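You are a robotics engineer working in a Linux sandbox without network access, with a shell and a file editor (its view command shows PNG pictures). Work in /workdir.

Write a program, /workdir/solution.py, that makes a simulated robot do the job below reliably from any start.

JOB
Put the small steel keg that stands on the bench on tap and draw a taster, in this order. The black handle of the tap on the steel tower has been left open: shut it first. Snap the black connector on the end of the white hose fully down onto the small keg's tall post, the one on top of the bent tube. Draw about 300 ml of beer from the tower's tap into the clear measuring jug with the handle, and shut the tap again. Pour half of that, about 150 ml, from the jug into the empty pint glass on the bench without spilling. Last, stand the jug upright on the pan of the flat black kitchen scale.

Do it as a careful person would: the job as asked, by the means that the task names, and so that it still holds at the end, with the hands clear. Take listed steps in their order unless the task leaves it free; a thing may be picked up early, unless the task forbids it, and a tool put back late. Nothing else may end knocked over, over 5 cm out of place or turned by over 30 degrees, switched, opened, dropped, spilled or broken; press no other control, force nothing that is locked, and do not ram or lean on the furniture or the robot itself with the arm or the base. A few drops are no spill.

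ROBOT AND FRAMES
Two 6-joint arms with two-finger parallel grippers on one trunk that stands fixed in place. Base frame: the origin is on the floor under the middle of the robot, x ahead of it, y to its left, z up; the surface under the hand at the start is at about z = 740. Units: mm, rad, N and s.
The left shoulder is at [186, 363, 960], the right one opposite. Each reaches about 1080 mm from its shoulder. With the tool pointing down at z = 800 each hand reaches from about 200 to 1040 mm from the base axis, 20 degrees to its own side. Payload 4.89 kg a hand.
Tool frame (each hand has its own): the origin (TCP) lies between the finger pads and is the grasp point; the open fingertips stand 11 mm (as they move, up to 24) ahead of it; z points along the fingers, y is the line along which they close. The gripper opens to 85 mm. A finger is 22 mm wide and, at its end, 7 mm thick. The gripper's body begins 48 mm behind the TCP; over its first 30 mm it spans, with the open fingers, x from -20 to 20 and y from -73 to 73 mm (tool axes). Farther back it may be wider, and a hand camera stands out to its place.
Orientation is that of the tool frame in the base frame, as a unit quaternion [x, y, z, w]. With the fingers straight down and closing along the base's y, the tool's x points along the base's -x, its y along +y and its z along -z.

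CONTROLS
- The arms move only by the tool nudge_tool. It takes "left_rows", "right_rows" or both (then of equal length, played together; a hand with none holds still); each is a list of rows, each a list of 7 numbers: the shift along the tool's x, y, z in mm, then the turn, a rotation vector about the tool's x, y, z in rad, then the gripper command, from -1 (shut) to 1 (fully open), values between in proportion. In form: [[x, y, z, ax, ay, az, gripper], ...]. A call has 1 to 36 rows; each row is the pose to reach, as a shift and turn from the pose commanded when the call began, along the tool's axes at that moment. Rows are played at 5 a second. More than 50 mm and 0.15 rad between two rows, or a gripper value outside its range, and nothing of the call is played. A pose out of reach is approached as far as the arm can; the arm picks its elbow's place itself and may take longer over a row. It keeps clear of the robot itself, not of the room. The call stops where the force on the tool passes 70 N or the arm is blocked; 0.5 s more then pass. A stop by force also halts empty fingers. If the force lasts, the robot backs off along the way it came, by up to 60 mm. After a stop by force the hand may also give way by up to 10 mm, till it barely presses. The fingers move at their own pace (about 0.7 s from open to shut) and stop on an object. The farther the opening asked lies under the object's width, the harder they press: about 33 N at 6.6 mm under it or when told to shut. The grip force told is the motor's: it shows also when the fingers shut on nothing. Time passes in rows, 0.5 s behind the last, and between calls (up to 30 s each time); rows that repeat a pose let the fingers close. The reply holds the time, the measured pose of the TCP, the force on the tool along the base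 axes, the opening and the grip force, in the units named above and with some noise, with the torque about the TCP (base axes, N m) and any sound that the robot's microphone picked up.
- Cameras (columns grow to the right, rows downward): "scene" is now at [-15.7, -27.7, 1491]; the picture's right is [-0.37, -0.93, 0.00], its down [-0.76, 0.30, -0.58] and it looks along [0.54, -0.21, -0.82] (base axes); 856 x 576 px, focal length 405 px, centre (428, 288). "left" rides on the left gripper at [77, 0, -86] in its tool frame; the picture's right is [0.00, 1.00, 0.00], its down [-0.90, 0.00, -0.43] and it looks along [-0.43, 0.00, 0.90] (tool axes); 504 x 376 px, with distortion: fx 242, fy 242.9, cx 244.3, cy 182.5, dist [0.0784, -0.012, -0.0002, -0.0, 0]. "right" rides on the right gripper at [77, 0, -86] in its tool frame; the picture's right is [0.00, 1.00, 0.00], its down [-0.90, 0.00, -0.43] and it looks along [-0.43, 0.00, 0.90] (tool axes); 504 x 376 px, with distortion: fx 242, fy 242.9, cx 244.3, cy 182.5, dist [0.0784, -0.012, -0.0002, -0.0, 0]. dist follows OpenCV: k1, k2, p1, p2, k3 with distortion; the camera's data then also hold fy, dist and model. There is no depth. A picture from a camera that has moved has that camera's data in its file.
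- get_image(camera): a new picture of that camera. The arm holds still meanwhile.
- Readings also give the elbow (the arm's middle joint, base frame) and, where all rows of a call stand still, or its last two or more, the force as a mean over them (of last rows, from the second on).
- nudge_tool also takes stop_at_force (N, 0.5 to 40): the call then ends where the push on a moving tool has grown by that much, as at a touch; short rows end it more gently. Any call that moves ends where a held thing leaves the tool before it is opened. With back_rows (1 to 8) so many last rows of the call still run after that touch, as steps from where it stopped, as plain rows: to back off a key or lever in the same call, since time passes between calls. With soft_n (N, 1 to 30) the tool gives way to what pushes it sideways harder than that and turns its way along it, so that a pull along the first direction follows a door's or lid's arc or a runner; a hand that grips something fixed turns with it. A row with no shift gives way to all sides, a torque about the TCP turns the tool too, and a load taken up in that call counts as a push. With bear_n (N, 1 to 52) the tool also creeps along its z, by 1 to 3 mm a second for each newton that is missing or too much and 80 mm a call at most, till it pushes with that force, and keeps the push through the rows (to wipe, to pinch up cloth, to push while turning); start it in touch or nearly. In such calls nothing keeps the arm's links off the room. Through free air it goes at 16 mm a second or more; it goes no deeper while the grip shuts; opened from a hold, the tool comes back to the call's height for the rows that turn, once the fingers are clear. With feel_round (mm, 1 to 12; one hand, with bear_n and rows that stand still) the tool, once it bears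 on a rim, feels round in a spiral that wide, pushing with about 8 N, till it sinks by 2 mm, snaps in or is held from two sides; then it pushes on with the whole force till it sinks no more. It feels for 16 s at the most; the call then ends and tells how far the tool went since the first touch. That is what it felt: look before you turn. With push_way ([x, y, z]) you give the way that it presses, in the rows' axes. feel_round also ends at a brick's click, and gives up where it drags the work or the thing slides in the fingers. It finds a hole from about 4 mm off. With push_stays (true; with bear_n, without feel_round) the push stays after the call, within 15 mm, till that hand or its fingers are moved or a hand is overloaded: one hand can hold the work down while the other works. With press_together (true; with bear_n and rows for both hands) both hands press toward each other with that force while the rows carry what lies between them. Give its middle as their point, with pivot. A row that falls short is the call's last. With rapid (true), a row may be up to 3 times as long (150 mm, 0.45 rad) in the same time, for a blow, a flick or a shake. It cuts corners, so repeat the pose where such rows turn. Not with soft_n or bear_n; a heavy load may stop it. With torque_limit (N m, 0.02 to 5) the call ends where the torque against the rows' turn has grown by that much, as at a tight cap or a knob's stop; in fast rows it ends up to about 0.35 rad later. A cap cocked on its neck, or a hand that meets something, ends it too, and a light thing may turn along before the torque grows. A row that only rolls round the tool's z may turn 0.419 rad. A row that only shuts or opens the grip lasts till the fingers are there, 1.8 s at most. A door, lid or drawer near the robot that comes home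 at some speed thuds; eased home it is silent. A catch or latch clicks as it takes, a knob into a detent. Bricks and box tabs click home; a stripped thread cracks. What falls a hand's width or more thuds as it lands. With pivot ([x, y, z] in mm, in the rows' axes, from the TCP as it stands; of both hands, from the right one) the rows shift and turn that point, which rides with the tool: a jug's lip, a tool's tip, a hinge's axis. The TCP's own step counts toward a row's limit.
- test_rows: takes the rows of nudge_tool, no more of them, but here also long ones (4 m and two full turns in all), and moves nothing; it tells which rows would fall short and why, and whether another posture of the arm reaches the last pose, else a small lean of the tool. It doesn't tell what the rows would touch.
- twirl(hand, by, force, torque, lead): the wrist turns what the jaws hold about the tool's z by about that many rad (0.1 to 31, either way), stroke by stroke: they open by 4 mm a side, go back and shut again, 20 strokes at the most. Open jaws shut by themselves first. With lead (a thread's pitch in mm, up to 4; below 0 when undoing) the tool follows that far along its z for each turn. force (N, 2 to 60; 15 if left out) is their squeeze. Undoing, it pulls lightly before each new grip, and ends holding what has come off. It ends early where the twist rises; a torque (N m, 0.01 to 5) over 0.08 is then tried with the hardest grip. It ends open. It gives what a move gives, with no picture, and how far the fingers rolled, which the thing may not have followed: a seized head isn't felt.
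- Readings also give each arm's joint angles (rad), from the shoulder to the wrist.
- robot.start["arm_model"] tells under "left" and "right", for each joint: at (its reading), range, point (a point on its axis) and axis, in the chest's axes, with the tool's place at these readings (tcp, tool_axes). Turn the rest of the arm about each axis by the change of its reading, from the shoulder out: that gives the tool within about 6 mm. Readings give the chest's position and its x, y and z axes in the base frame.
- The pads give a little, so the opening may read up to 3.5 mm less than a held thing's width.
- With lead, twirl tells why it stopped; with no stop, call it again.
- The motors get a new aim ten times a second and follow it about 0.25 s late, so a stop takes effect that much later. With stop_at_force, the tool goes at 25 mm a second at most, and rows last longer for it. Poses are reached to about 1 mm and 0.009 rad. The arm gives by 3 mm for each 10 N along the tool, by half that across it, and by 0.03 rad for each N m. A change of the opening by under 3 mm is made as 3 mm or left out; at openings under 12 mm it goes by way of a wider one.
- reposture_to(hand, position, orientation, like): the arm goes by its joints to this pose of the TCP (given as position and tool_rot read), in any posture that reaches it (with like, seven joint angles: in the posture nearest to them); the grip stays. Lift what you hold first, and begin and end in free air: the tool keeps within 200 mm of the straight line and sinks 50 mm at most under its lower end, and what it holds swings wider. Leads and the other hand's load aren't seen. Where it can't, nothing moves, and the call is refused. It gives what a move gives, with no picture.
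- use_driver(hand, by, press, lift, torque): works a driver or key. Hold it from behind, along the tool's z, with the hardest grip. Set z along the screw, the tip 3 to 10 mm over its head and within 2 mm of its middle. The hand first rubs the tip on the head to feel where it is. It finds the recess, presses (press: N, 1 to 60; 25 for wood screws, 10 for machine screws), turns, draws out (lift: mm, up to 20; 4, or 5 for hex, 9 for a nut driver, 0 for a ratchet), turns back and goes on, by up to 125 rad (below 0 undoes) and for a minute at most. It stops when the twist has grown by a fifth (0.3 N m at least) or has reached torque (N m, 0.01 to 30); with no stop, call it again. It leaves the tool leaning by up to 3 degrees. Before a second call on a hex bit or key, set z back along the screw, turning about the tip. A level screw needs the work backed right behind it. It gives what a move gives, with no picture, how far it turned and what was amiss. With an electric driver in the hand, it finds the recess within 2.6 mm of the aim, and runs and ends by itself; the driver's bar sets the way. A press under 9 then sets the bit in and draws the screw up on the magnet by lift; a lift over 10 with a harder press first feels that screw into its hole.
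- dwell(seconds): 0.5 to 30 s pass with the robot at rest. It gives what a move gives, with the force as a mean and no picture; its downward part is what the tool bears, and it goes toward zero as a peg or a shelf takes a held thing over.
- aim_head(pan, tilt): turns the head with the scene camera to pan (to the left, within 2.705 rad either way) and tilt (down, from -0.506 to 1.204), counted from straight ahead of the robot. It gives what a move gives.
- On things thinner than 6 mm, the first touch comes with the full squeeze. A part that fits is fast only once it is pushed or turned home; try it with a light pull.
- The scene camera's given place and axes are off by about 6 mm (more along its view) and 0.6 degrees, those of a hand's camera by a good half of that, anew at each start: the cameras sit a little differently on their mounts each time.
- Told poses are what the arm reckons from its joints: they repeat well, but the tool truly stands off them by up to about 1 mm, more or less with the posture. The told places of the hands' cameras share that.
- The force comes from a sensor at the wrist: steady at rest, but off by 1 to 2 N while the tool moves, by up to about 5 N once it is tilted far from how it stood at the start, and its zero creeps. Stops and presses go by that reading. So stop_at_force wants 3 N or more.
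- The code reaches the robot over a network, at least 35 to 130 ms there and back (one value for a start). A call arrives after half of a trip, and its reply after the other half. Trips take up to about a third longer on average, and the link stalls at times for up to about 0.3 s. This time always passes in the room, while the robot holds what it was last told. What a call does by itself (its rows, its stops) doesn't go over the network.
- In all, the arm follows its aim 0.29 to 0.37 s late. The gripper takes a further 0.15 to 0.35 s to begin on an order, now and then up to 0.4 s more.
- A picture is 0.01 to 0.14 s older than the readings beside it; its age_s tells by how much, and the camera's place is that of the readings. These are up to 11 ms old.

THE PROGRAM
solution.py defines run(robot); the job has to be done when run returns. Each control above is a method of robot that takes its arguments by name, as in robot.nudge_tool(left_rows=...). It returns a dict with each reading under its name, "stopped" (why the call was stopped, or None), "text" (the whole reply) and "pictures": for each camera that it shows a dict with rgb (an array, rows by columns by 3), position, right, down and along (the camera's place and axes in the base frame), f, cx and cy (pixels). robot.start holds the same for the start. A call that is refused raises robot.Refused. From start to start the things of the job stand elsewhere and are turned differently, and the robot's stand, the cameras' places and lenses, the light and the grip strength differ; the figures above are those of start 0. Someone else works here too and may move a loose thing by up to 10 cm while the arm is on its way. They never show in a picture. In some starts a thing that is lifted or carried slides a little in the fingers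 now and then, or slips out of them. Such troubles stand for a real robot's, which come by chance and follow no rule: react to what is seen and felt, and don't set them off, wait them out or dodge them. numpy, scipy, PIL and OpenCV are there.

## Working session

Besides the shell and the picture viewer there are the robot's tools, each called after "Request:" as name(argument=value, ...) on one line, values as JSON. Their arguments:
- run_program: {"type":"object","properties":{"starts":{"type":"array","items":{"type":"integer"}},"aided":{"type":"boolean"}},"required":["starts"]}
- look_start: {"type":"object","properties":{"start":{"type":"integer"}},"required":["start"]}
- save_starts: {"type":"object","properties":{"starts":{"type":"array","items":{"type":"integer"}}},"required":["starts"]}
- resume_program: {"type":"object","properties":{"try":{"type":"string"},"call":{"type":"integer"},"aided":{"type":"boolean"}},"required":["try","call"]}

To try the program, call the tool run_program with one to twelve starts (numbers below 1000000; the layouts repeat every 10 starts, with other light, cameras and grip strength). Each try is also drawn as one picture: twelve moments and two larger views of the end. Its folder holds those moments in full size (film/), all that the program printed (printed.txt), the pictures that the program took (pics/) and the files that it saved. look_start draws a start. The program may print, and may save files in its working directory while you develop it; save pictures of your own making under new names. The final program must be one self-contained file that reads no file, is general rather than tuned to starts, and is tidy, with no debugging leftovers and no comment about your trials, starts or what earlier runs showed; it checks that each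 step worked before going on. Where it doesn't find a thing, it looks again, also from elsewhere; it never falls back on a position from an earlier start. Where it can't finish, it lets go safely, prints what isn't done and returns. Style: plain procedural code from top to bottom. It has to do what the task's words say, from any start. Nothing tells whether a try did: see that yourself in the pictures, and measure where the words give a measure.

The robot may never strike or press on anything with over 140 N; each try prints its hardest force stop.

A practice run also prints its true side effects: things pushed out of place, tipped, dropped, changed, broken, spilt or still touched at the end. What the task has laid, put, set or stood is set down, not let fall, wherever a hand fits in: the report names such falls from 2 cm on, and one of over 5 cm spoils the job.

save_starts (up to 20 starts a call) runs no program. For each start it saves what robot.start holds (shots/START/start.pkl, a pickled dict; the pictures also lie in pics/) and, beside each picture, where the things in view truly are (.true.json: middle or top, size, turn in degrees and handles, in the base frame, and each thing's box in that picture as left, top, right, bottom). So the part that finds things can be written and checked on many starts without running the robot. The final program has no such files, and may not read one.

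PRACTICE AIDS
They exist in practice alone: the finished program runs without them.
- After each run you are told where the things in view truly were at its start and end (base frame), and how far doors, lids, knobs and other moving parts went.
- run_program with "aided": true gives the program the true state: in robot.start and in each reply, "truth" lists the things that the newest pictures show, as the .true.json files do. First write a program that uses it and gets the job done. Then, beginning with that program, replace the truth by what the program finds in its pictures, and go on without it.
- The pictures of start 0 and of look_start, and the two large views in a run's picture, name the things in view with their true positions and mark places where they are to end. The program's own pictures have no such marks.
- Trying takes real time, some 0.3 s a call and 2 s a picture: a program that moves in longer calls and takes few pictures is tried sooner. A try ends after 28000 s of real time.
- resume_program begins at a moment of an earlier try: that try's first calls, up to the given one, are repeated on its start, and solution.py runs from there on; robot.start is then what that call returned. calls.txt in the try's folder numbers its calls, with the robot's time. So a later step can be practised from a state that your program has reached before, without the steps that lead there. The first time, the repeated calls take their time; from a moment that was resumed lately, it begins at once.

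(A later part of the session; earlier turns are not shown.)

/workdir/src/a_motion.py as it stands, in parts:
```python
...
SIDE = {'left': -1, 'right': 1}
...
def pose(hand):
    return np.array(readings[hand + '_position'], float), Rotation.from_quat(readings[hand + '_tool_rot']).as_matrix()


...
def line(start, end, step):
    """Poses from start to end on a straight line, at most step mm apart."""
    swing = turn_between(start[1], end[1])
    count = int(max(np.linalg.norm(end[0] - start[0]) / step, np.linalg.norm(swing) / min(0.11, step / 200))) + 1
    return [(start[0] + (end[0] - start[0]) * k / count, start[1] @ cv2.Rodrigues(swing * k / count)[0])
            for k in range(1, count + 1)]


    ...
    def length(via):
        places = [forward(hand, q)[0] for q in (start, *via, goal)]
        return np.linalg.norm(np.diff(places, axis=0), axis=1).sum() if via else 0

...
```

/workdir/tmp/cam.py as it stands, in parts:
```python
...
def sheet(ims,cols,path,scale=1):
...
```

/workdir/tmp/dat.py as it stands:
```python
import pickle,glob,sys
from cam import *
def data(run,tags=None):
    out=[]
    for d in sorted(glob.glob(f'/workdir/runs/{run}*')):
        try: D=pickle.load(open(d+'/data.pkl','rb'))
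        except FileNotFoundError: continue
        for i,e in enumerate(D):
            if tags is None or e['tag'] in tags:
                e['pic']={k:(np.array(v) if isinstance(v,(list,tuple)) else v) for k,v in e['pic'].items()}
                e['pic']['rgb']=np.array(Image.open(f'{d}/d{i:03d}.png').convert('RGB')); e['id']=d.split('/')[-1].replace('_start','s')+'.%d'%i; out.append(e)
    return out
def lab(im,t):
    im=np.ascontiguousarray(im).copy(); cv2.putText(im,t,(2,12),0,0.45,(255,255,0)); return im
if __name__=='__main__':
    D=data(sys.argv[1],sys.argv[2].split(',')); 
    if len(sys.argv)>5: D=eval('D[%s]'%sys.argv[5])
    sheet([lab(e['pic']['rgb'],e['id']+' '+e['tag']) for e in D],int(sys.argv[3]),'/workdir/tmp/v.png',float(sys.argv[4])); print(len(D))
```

View /workdir/tmp/v.png

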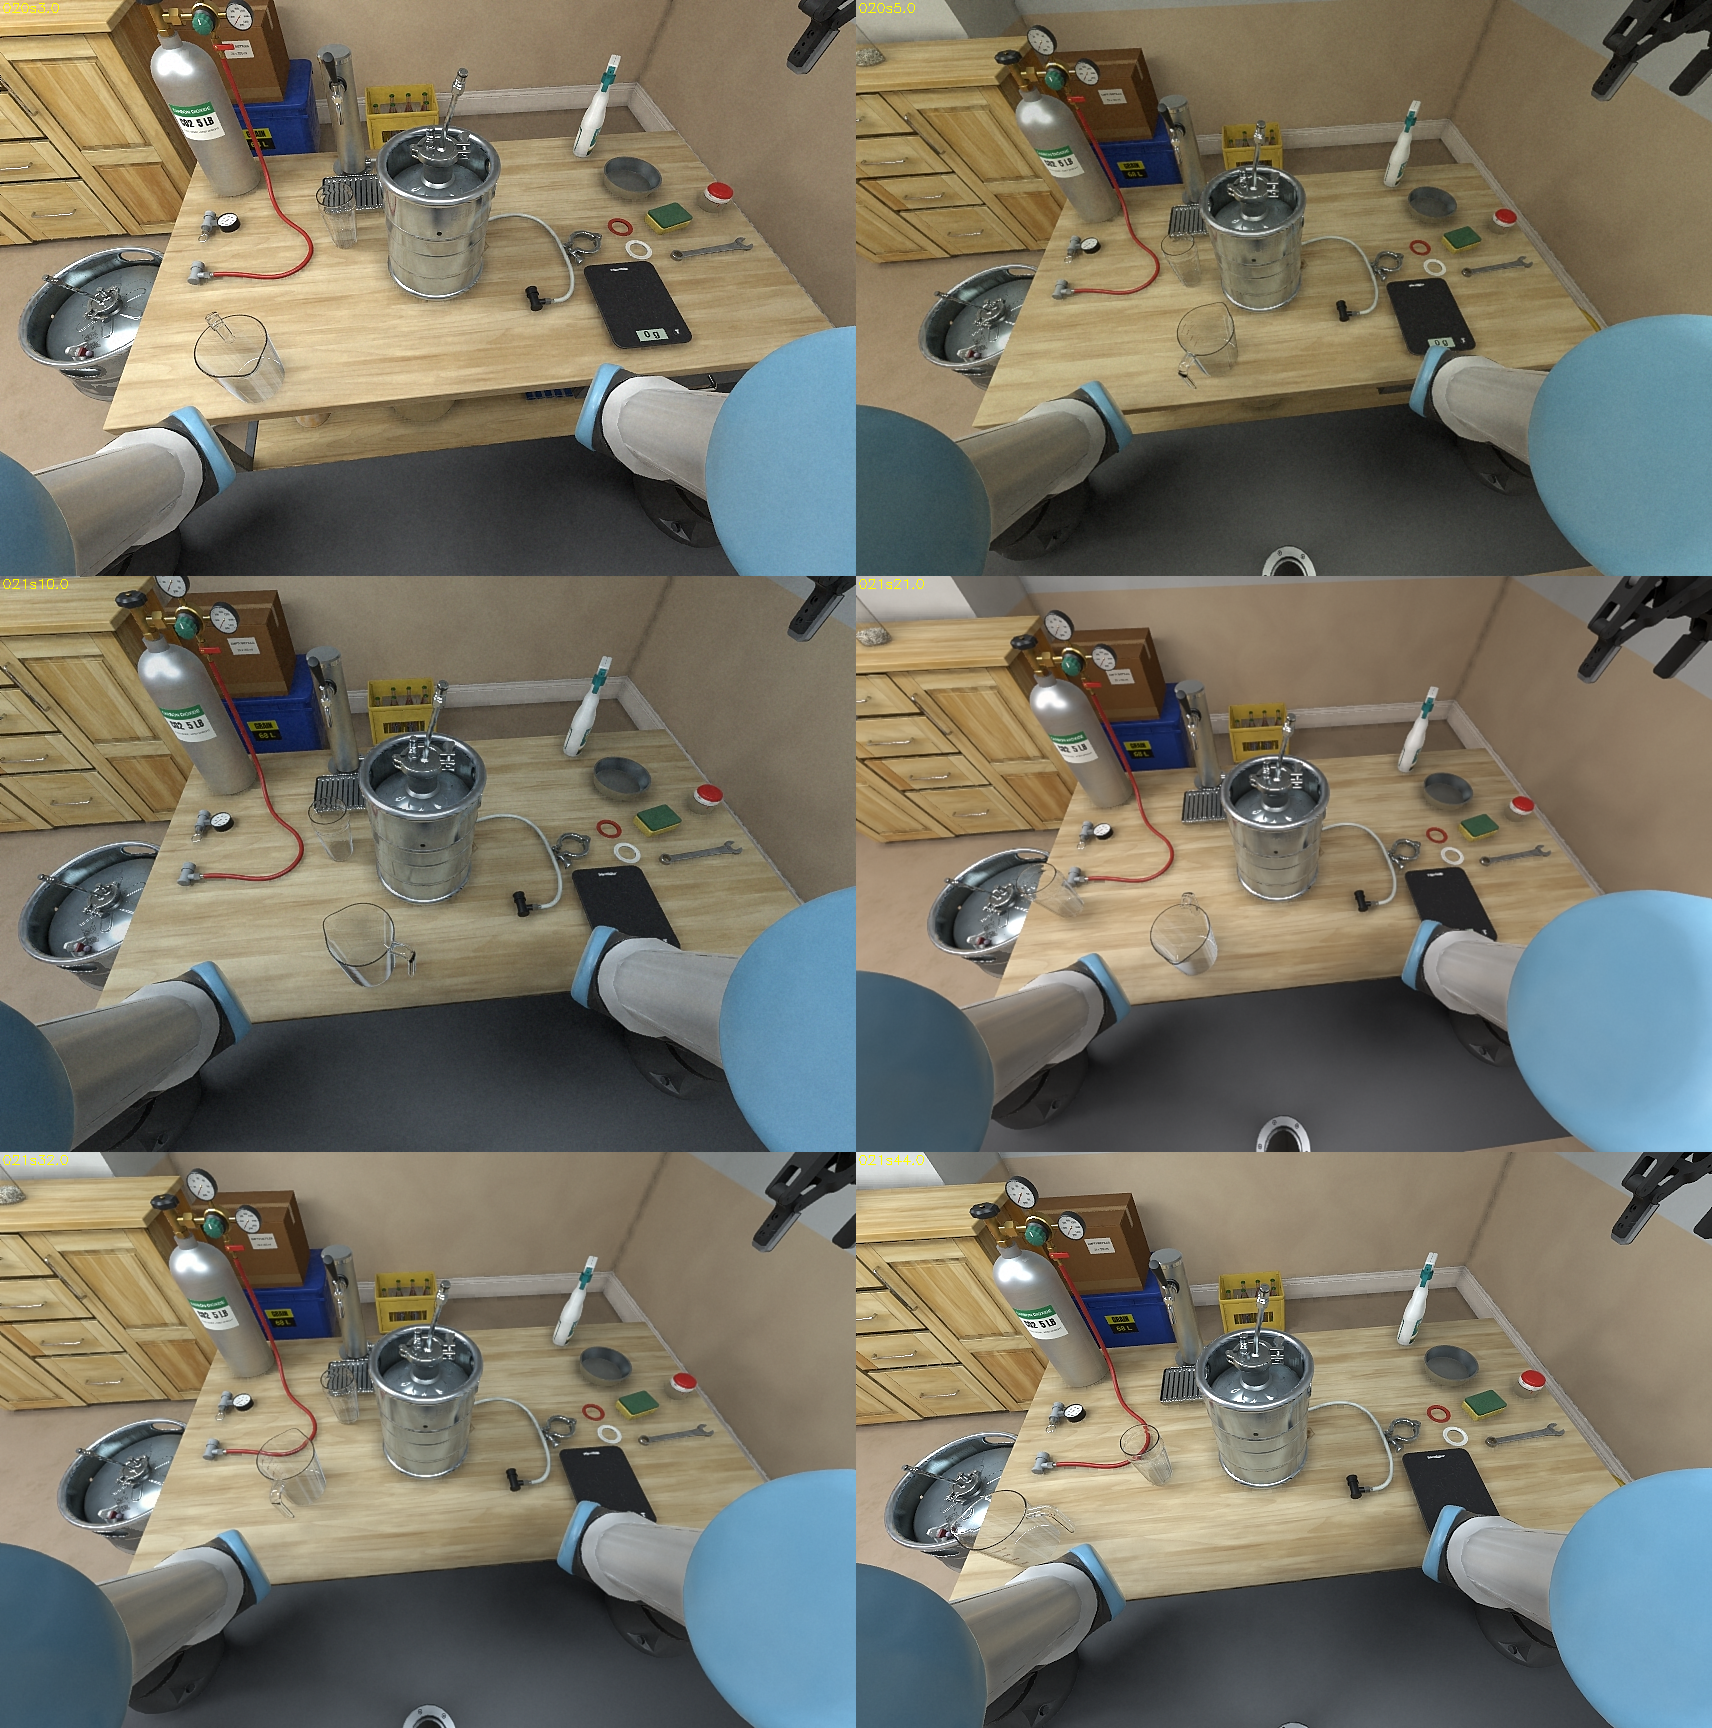

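```bash
cd /workdir/tmp; python3 - <<'EOF'
from dat import *
ims=[]
for r in ('021_start21','021_start78'):
    D=data(r); ims+=[lab(D[i]['pic']['rgb'],D[i]['id']+D[i]['tag']) for i in (1,3,4,5,6,7)]
sheet(ims,3,'v.png',1)
EOF
```

```text
(no output)
```

View /workdir/tmp/v.png

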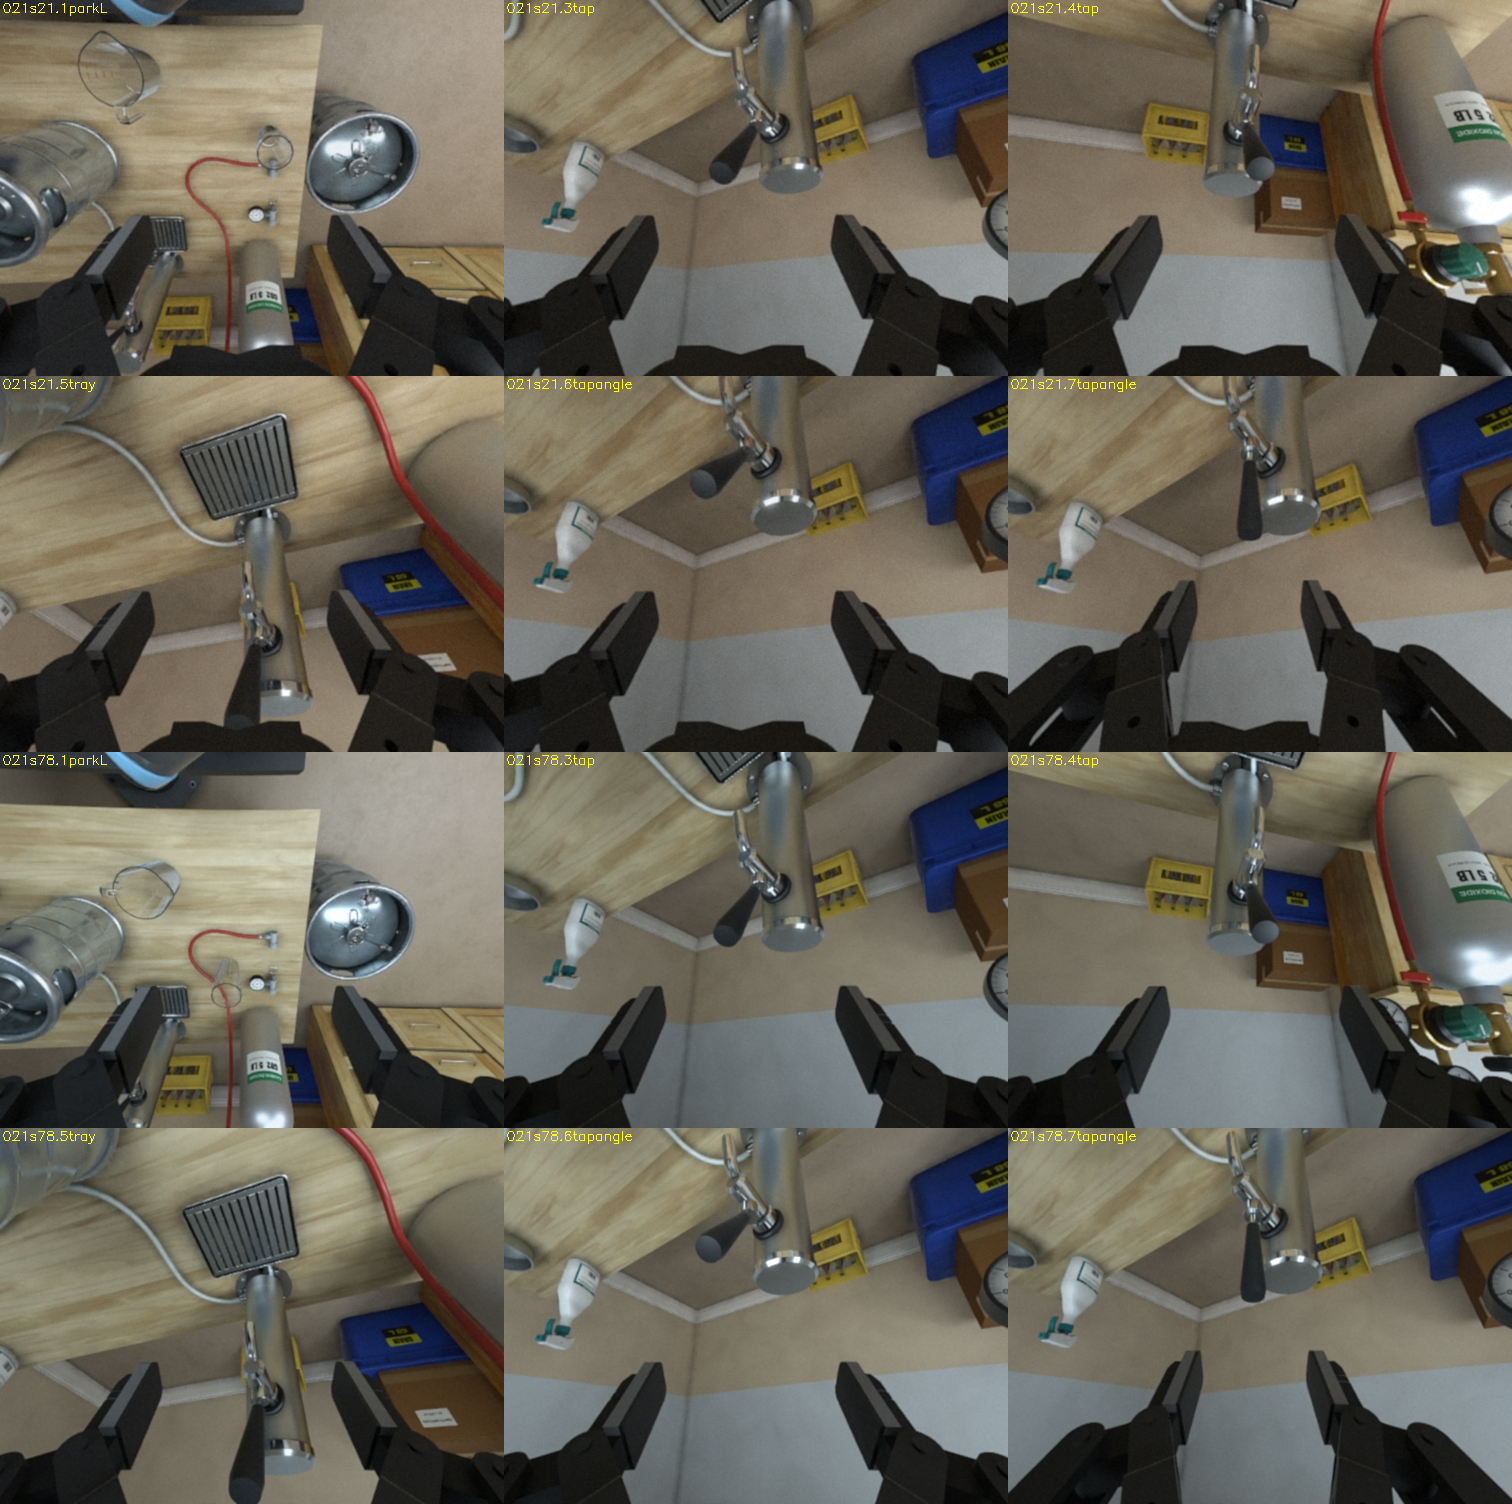

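```bash
cd /workdir/tmp; python3 - <<'EOF'
from dat import *
ims=[]
for r in ('021_start21',):
    D=data(r); ims+=[lab(D[i]['pic']['rgb'],D[i]['id']+D[i]['tag']) for i in (2,8,9,10,11,12,14,15,16,17)]
D=data('021_start78');  ims+=[lab(D[i]['pic']['rgb'],D[i]['id']+D[i]['tag']) for i in (10,16)]
sheet(ims,3,'v.png',1)
EOF
```

```text
(no output)
```

View /workdir/tmp/v.png

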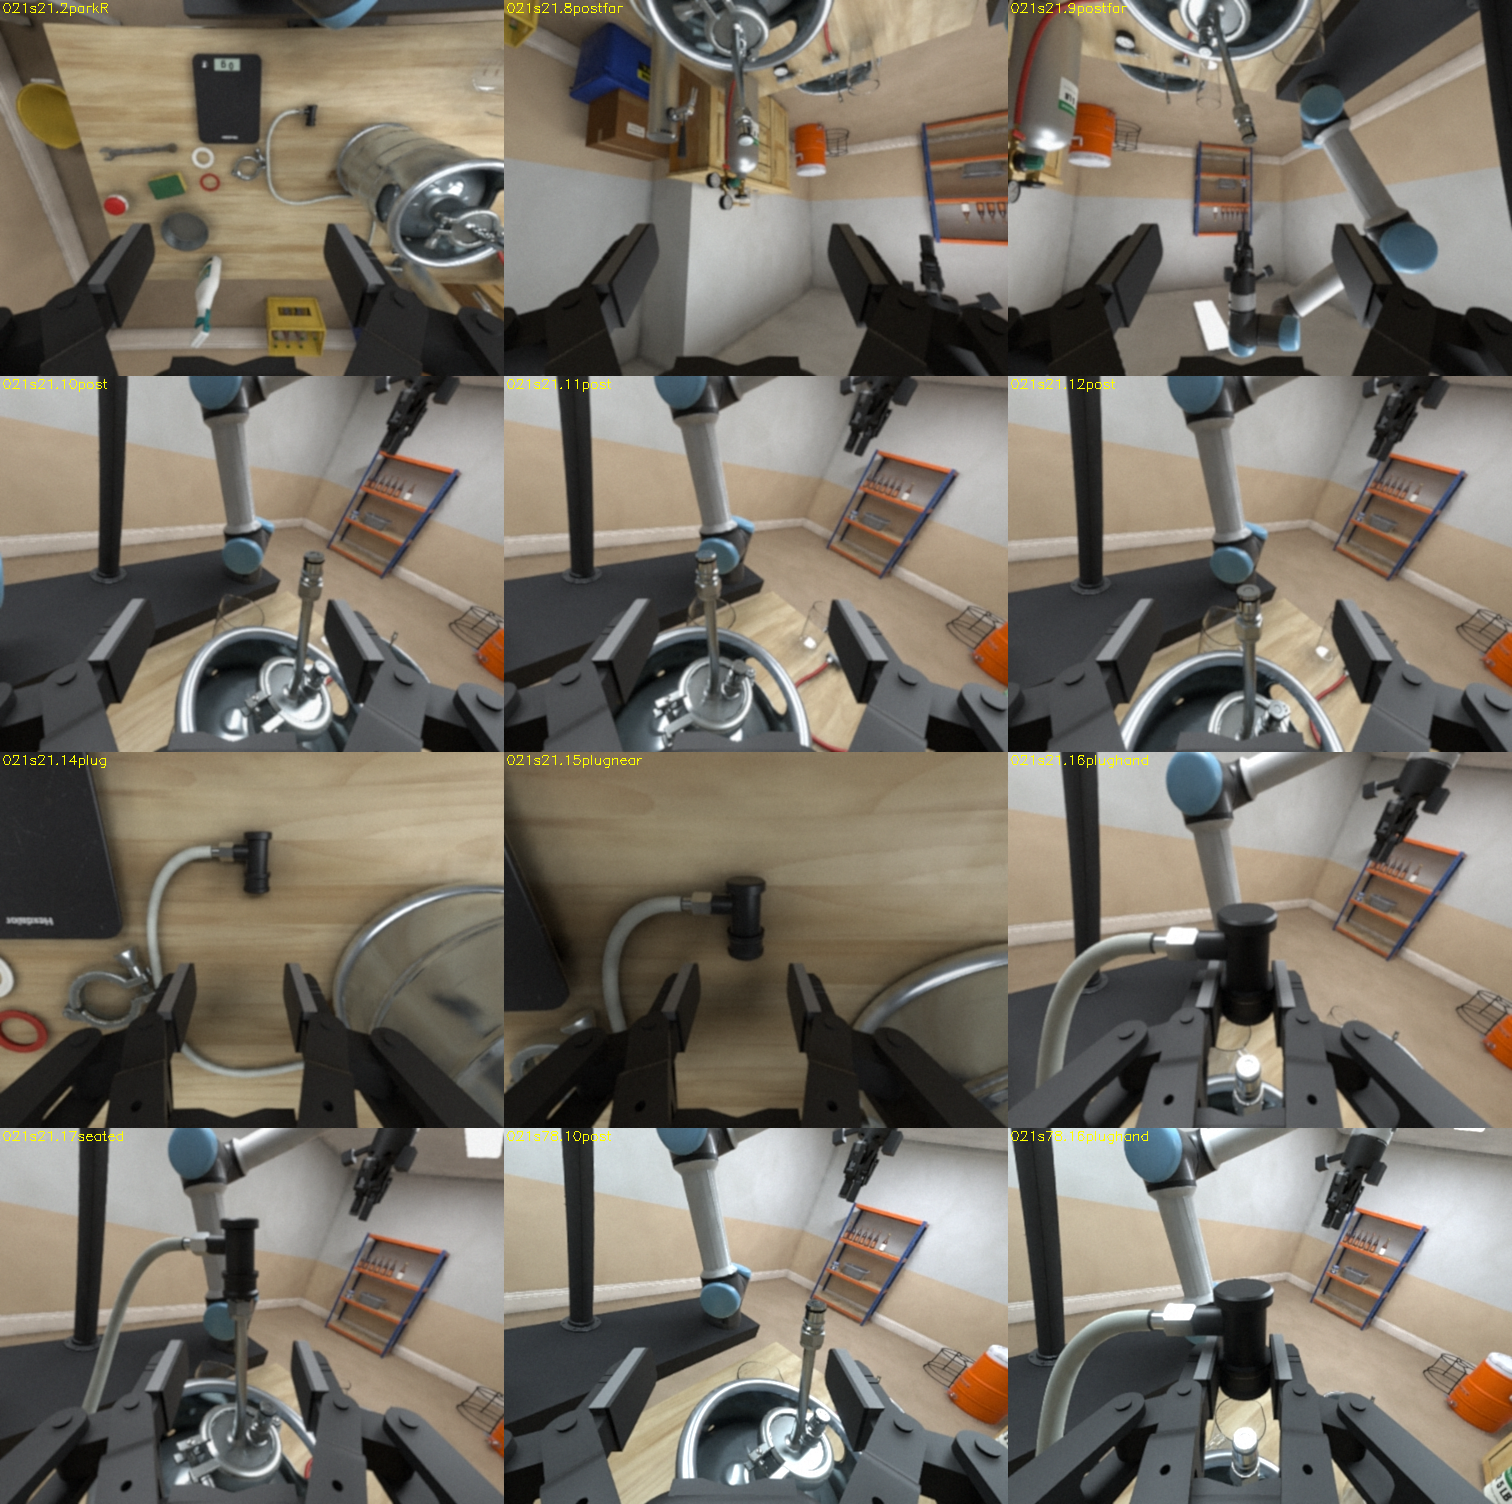

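```bash
cd /workdir/src; cat > b_match.py <<'EOF'
# ---------------------------------------------------------------- matching outlines to pictures

def project(view, points):
    offset = points - view['position']
    depth = np.maximum(offset @ view['along'], 1)
    x, y = offset @ view['right'] / depth, offset @ view['down'] / depth
    k1, k2, p1, p2, k3 = view.get('dist', np.zeros(5))
    r2 = np.minimum(x * x + y * y, 3)
    gain = 1 + r2 * (k1 + r2 * (k2 + r2 * k3))
    x, y = x * gain + 2 * p1 * x * y + p2 * (r2 + 2 * x * x), y * gain + p1 * (r2 + 2 * y * y) + 2 * p2 * x * y
    return np.stack([view['cx'] + view['f'] * x, view['cy'] + view.get('fy', view['f']) * y], axis=-1)


def sample(image, pixels):
    flat = np.clip(pixels, -9, 9999).astype(np.float32).reshape(len(pixels), -1, 2)
    values = cv2.remap(image, flat, None, cv2.INTER_LINEAR, borderMode=cv2.BORDER_REPLICATE)
    return values.reshape(pixels.shape[:-1] + image.shape[2:])


def layer(view, kind, reach):
    """The picture as brightness, colour or warmth (wood is warm, steel is not), blurred to suit the reach."""
    if (kind, reach) not in view:
        rgb = cv2.GaussianBlur(view['rgb'].astype(np.float32), (0, 0), 0.5 * reach)
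        grey = rgb.mean(axis=2)
        warmth = (rgb[..., 0] - rgb[..., 2]) / (grey + 20)
        rgb, grey = rgb / np.percentile(grey, 75), grey / np.percentile(grey, 75)
        view[kind, reach] = {'steel': 1.5 * warmth, 'any': np.dstack([grey, 1.5 * warmth, 3 * (rgb[..., 1] - grey)])}.get(
            kind, grey).astype(np.float32)
    return view[kind, reach]


def evidence(view, strokes, kind, reach):
    """For each short stroke of an outline, how well (up to 1) the picture shows an edge or line of this kind there."""
    ends = project(view, strokes)
    middle, run = ends.mean(axis=-2), ends[..., 1, :] - ends[..., 0, :]
    across = run[..., ::-1] * [1, -1] / (np.linalg.norm(run, axis=-1, keepdims=True) + 1e-6)
    image = layer(view, kind, reach)
    if kind == 'line':
        sides = np.minimum(sample(image, middle + 2 * reach * across), sample(image, middle - 2 * reach * across))
        contrast = 2 * (sides - sample(image, middle)) / (sides + 0.15)
    else:
        contrast = sample(image, middle + reach * across) - sample(image, middle - reach * across)
        if kind == 'any':
            contrast = np.linalg.norm(contrast, axis=-1)
    seen = np.all((middle > 1) & (middle < np.array(image.shape[1::-1]) - 2), axis=-1)
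    return seen * contrast / (np.abs(contrast) + 0.15)


def match(views, model, guess, spans, steps, reach=2.0, rivals=4):
    """The figures of the model, within the spans round the guess, that fit the views best, and how well they fit."""
    def score(figures, reach):
        return np.concatenate([np.mean([np.hstack([
            evidence(view, strokes, kind, reach) for kind, strokes in model(some, view['position'])]).mean(axis=1)
            for view in views], axis=0) for some in np.array_split(figures, len(figures) // 2000 + 1)])

    def grid(counts):
        return np.stack(np.meshgrid(*[np.arange(-n, n + 1) for n in counts]), axis=-1).reshape(-1, len(counts))

    guess, spans, steps = (np.array(values, float) for values in (guess, spans, steps))
    cells, around = grid(np.round(spans / steps)), grid(spans > 0)
    scores, results = score(guess + cells * steps, reach), []
    for _ in range(rivals):
        cell = cells[scores.argmax()]
        scores[np.abs(cells - cell).max(axis=1) <= 2] = -1
        best = guess + cell * steps
        for share in (0.5, 0.25, 0.12, 0.06):
            for _ in range(8):
                near = best + around * steps * share
                fits = score(near, max(1.0, reach * share * 1.4))
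                before, best = best, near[fits.argmax()]
                if np.all(best == before):
                    break
        results.append((best, fits.max()))
        if scores.max() == -1:
            break
    return max(results, key=lambda result: result[1])


def strokes_along(corners, length):
    """The line through the corners (rows of coordinates), cut into strokes of about this length."""
    corners = np.array(corners, float)
    points = np.vstack([np.linspace(a, b, max(1, round(np.linalg.norm(b - a) / length)), endpoint=False)
                        for a, b in zip(corners, corners[1:])] + [corners[-1]])
    return np.stack([points[:-1], points[1:]], axis=1)


def arc(radius, height, start=0, end=360, count=32):
    angles = np.radians(np.linspace(start, end, count + 1))
    return strokes_along(np.column_stack([radius * np.cos(angles), radius * np.sin(angles), 0 * angles + height]), 1e9)


def placed(strokes, origin, axes):
    """The strokes of a body's own frame at each of many places and axes."""
    return origin[:, None, None] + (strokes.reshape(-1, 3) @ np.swapaxes(axes, -1, -2)).reshape(-1, len(strokes), 2, 3)


def turned(rotations):
    return Rotation.from_rotvec(rotations).as_matrix()


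def facing(origin, axis, eye):
    """Axes for bodies of revolution: z along the axis, and -y toward the eye, so that x is the side of the outline."""
    axis = np.broadcast_to(axis, origin.shape)
    side = np.cross(axis, eye - origin)
    side /= np.linalg.norm(side, axis=-1, keepdims=True)
    return np.stack([side, np.cross(axis, side), axis], axis=-1)


def flanks(profile, length):
    """Both sides of the outline of a body of revolution, from its profile of (radius, height) going up."""
    right = strokes_along([(radius, 0, height) for radius, height in profile], length)
    return np.vstack([right, right[:, ::-1] * [-1, 1, 1]])


EOF
cat > ../tmp/vis.py <<'EOF'
import sys; sys.path.insert(0,'/workdir/tmp')
from dat import *
import time,os
_s=''.join(open('/workdir/src/'+f).read() for f in ('a_motion.py','b_match.py','b_models.py') if os.path.exists('/workdir/src/'+f))
exec(_s,globals())
np.set_printoptions(precision=2,suppress=True,linewidth=170)
def toolpose(e,h): return np.array(e['r'][h+'_position'],float),Rotation.from_quat(e['r'][h+'_tool_rot']).as_matrix()
def whichhand(e): return min(SIDE,key=lambda h:np.linalg.norm(toolpose(e,h)[0]-e['pic']['position']))
def intool(e,h=None):
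    p,R=toolpose(e,h or whichhand(e)); v={k:x for k,x in e['pic'].items() if isinstance(k,str)}
    v['position']=R.T@(v['position']-p)
    for k in('right','down','along'): v[k]=R.T@v[k]
    return v
def draw(view,model,fig,zoom=4,pad=12,size=None,text=''):
    parts=model(np.array([fig],float),view['position']); E=np.vstack([project(view,s[0]) for k,s in parts]); H,W=view['rgb'].shape[:2]
    lo=np.clip(E.reshape(-1,2).min(0)-pad,0,[W-9,H-9]).astype(int); hi=np.clip(E.reshape(-1,2).max(0)+pad,lo+8,[W,H]).astype(int)
    if size: zoom=size/max(hi-lo)
    im=cv2.resize(view['rgb'][lo[1]:hi[1],lo[0]:hi[0]],None,fx=zoom,fy=zoom,interpolation=cv2.INTER_CUBIC)
    for a,b in (E-lo+0.5)*zoom-0.5:
        m=(a+b)/2; r=b-a; r/=np.linalg.norm(r)+1e-9; n=r[::-1]*[1,-1]
        cv2.line(im,tuple(((m-2*r)*16).astype(int)),tuple(((m+2*r)*16).astype(int)),(0,255,0),1,cv2.LINE_AA,4)
        cv2.circle(im,tuple(((m+4*n)*16).astype(int)),8,(255,0,255),-1,cv2.LINE_AA,4)
    return lab(im,text)
def OFF(e): return e['found']['off']
EOF
cd ../tmp; python3 - <<'EOF'
from vis import *
def fingers(f,eye):
    one=strokes_along([(-11,42.5,-10),(-11,42.5,11),(11,42.5,11),(11,49.5,11),(11,49.5,-10)],3)
    both=np.vstack([one,one[:,::-1]*[1,-1,1]])
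    return [('dark',both+f[:,None,None,:3])]
D=data('021_start78',['parkL','tapangle'])[:2]
sheet([draw(intool(e),fingers,[0,0,0],5,25) for e in D],1,'v.png')
EOF
```

```text
(no output)
```

View /workdir/tmp/v.png

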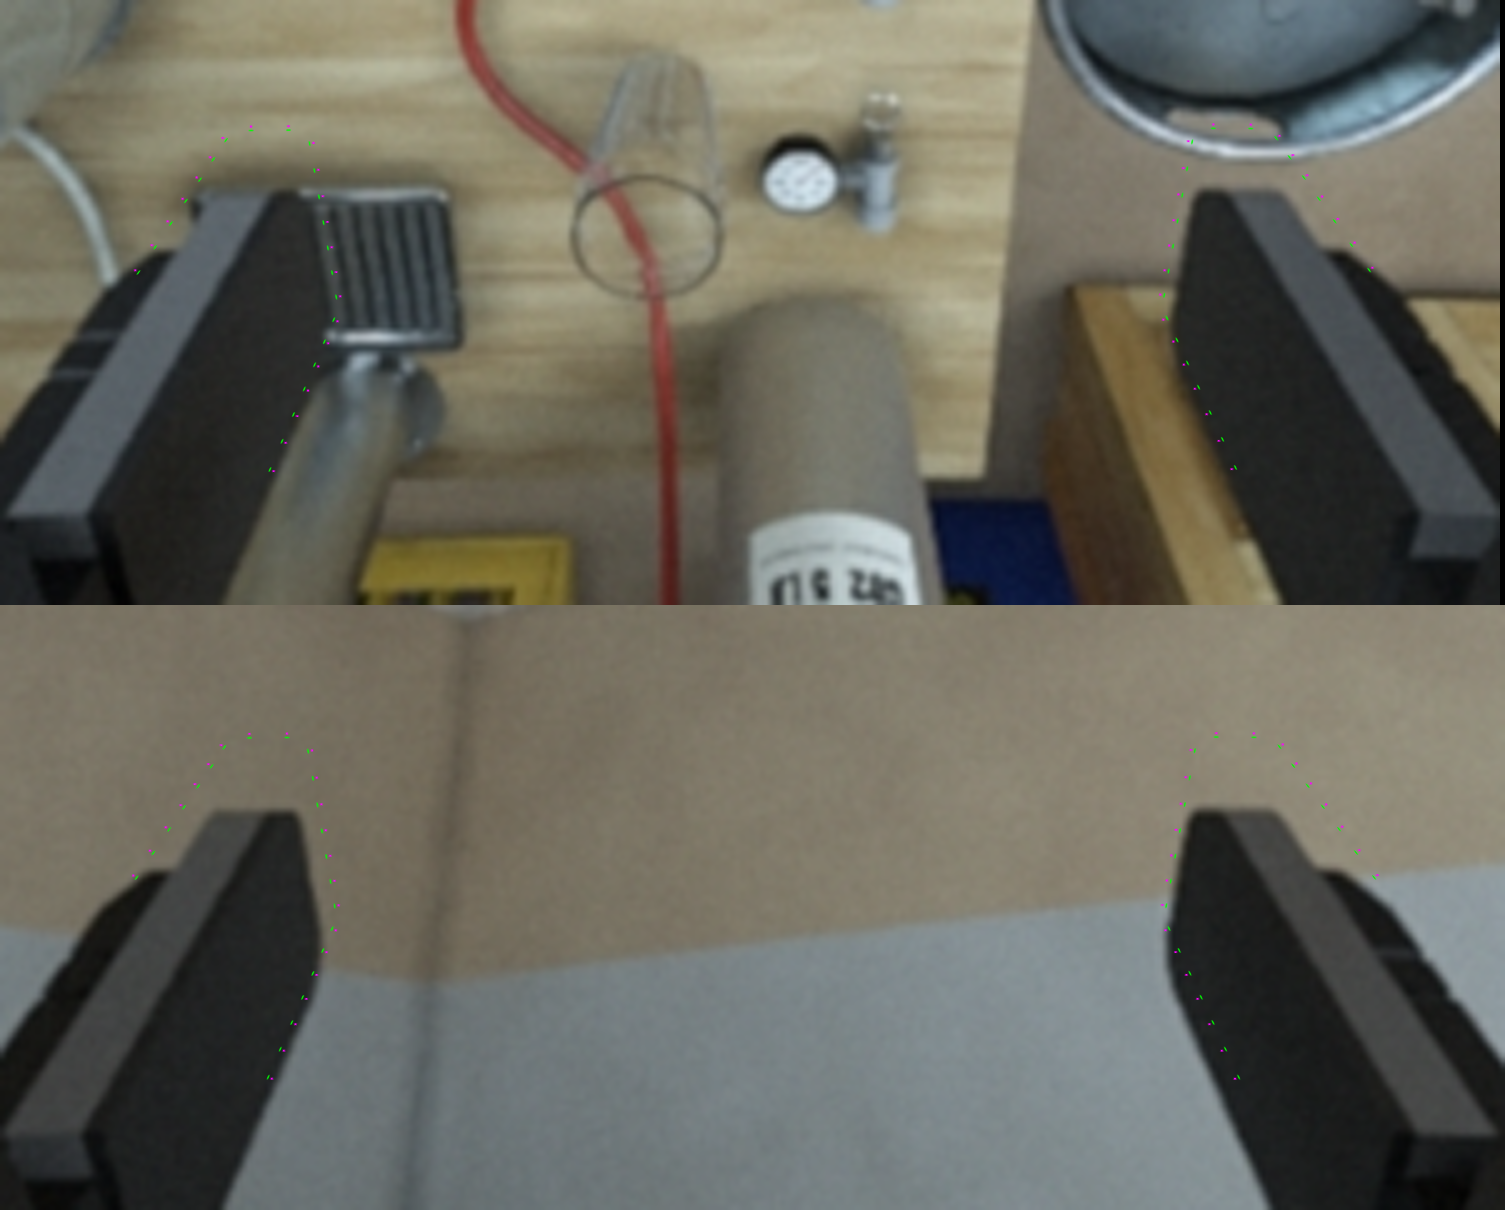

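```bash
cd /workdir/tmp; python3 - <<'EOF'
from vis import *
def fingers(f,eye):
    one=strokes_along([(-11,42.5,-10),(-11,42.5,11),(11,42.5,11),(11,49.5,11),(11,49.5,0)],2)[:,::-1]
    both=np.vstack([one,one[:,::-1]*[1,-1,1]])
    return [('dark',both+f[:,None,None,:3])]
def flip(f,eye): return [(k,s[:,:,::-1]) for k,s in fingers(f,eye)]
D=data('02',['parkL','parkR','tap','postfar','tray'])
ims=[]
e=D[0]; print([match([intool(e)],m,[0,0,0],[12,8,12],[1.5,1.5,1.5]) for m in (fingers,flip)])
m=max((fingers,flip),key=lambda m:match([intool(e)],m,[0,0,0],[12,8,12],[1.5,1.5,1.5])[1])
for run in sorted({e['id'].split('.')[0] for e in D}):
    for h in SIDE:
        E=[e for e in D if e['id'].startswith(run+'.') and whichhand(e)==h]
        print(run,h,*[match([intool(e)],m,[0,0,0],[12,8,12],[1.5,1.5,1.5],rivals=1)[0] for e in E],E[0]['r'][h+'_width'])
EOF
```

```text
Traceback (most recent call last):
  File "<stdin>", line 9, in <module>
  File "<string>", line 320, in match
  File "<string>", line 317, in grid
TypeError: The numpy boolean negative, the `-` operator, is not supported, use the `~` operator or the logical_not function instead.
```

```bash
cd /workdir/tmp; sed -i 's/grid(spans > 0)/grid(np.sign(spans))/' ../src/b_match.py; cat > f1.py <<'EOF'
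from vis import *
def fingers(f,eye):
    one=strokes_along([(-11,42.5,-10),(-11,42.5,11),(11,42.5,11),(11,49.5,11),(11,49.5,0)],2)[:,::-1]
    both=np.vstack([one,one[:,::-1]*[1,-1,1]])
    return [('dark',both+f[:,None,None,:3])]
def flip(f,eye): return [(k,s[:,:,::-1]) for k,s in fingers(f,eye)]
D=data('02',['parkL','parkR','tap','postfar','tray'])
ims=[]
e=D[0]; print([match([intool(e)],m,[0,0,0],[12,8,12],[1.5,1.5,1.5]) for m in (fingers,flip)])
m=max((fingers,flip),key=lambda m:match([intool(e)],m,[0,0,0],[12,8,12],[1.5,1.5,1.5])[1])
for run in sorted({e['id'].split('.')[0] for e in D}):
    for h in SIDE:
        E=[e for e in D if e['id'].startswith(run+'.') and whichhand(e)==h]
        print(run,h,*[match([intool(e)],m,[0,0,0],[12,8,12],[1.5,1.5,1.5],rivals=1)[0] for e in E],E[0]['r'][h+'_width'])
EOF
time python3 f1.py
```

```text
[(array([14.34,  4.12,  9.86]), np.float32(0.22156054)), (array([ 0.27, -2.91,  1.98]), np.float32(0.46676925))]
020s3 left [ 0.27 -2.91  1.98] [-1.79 -3.38  1.3 ] [-4.79 -4.88  6.46] [ 0.64 -3.47  1.98] 85.1
020s3 right [-0.93  3.19 -6.2 ] [-2.91  3.57 -5.91] [-4.12  2.44 -4.59] 85.1
020s5 left [-2.34  3.57 -3.95] [-2.16  3.   -4.96] [-2.92  3.18 -3.09] [-1.04  3.66 -3.47] 85.2
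020s5 right [-2.44 -0.38 -0.18] [-1.12 -1.88 -0.2 ] [-0.2  -1.41 -2.16] 85.2
021s10 left [-3.56 -2.25  4.3 ] [-5.91 -2.25  3.46] [-8.91 -4.7   8.36] [-3.29 -2.06  3.95] 85.2
021s10 right [ 3.09 -0.09 -1.41] [ 1.78  0.75 -1.69] [ 1.32  0.46 -0.93] 85.2
021s21 left [ 5.91 -3.47 -0.38] [ 4.32 -3.28 -0.84] [ 4.96 -3.38 -1.59] [ 6.09 -3.46 -0.84] 85.2
021s21 right [ 1.41 -2.43 -0.48] [-0.2  -1.03 -1.21] [-0.95 -1.21  0.29] 85.2
021s32 left [ 2.82  1.5  -3.66] [ 3.    1.03 -4.41] [ 2.07  1.78 -3.48] [ 3.75  1.59 -3.09] 85.2
021s32 right [ 1.3  -0.55 -4.04] [ 2.54 -2.07 -3.09] [ 3.47 -1.88 -5.16] 85.2
021s44 left [ 3.66 -2.43 -0.95] [ 2.16 -1.79 -0.11] [ 3.38 -2.43 -0.38] [ 3.93 -1.97  0.11] 85.2
021s44 right [ 6.2   1.5  -7.88] [  4.79   3.47 -10.12] [ 3.18  4.79 -8.89] 85.2
021s56 left [ 0.29 -2.91  3.93] [-1.32 -3.84  3.85] [-4.32 -5.25  8.54] [ 0.95 -3.75  4.79] 85.1
021s56 right [1.88 0.46 0.09] [0.46 0.46 1.04] [ 0.46 -1.68  1.98] 85.1
021s67 left [-3.94 -1.97 -2.06] [-3.84 -0.55 -0.29] [-8.82 -4.7   6.38] [-2.64 -1.3   0.57] 85.2
021s67 right [-0.55 -0.66 -3.85] [ 0.46  0.46 -4.96] [ 0.2   1.79 -5.07] 85.2
021s78 left [-2.72 -0.09 -2.07] [-4.96 -1.03 -3.84] [-3.38 -0.38 -3.75] [-2.62 -0.46 -3.18] 85.2
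021s78 right [ 1.32 -2.43  0.64] [-0.18 -2.44  0.84] [-0.38 -3.94  1.5 ] 85.2
021s89 left [-1.79 -1.21 -3.75] [-2.82 -0.09 -3.09] [-1.3  -1.21 -2.82] [-1.12 -0.38 -3.75] 85.2
021s89 right [ 1.68 -4.12 -1.02] [ 1.88 -2.16 -1.97] [ 1.12 -1.32 -0.95] 85.2
real	0m8.974s
user	0m8.414s
sys	0m0.784s
```

```bash
cd /workdir/tmp; cat > f1.py <<'EOF'
from vis import *
def fingers(f,eye):
    one=strokes_along([(-11,42.5,-10),(-11,42.5,11),(11,42.5,11),(11,49.5,11),(11,49.5,0)],2)
    both=np.vstack([one,one[:,::-1]*[1,-1,1]])
    return [('dark',both+f[:,None,None,:3])]
D=data('021_start67',['parkL','tap','tray'])
ims=[]
for e in D:
    v=intool(e); f,s=match([v],fingers,[0,0,0],[12,8,12],[1.5,1.5,1.5]); print(v['position'],v['along'],f,s,e['pic'].get('age_s'))
    ims.append(draw(v,fingers,f,4,15))
sheet(ims,1,'v.png')
EOF
time python3 f1.py
```

```text
[ 75.1   0.1 -86.6] [-0.43  0.    0.9 ] [-8.8   0.75  4.68] 0.4577492 0.113
[ 75.92   1.19 -86.27] [-0.43  0.    0.9 ] [-3.84 -0.55 -0.29] 0.6193808 0.107
[ 75.06  -0.47 -85.76] [-0.43  0.    0.9 ] [-4.12 -1.97  0.29] 0.49575785 0.104
[ 75.05   0.4  -86.31] [-0.43  0.    0.9 ] [-2.64 -1.3   0.57] 0.42829555 0.1
real	0m1.893s
user	0m1.916s
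sys	0m0.119s
```

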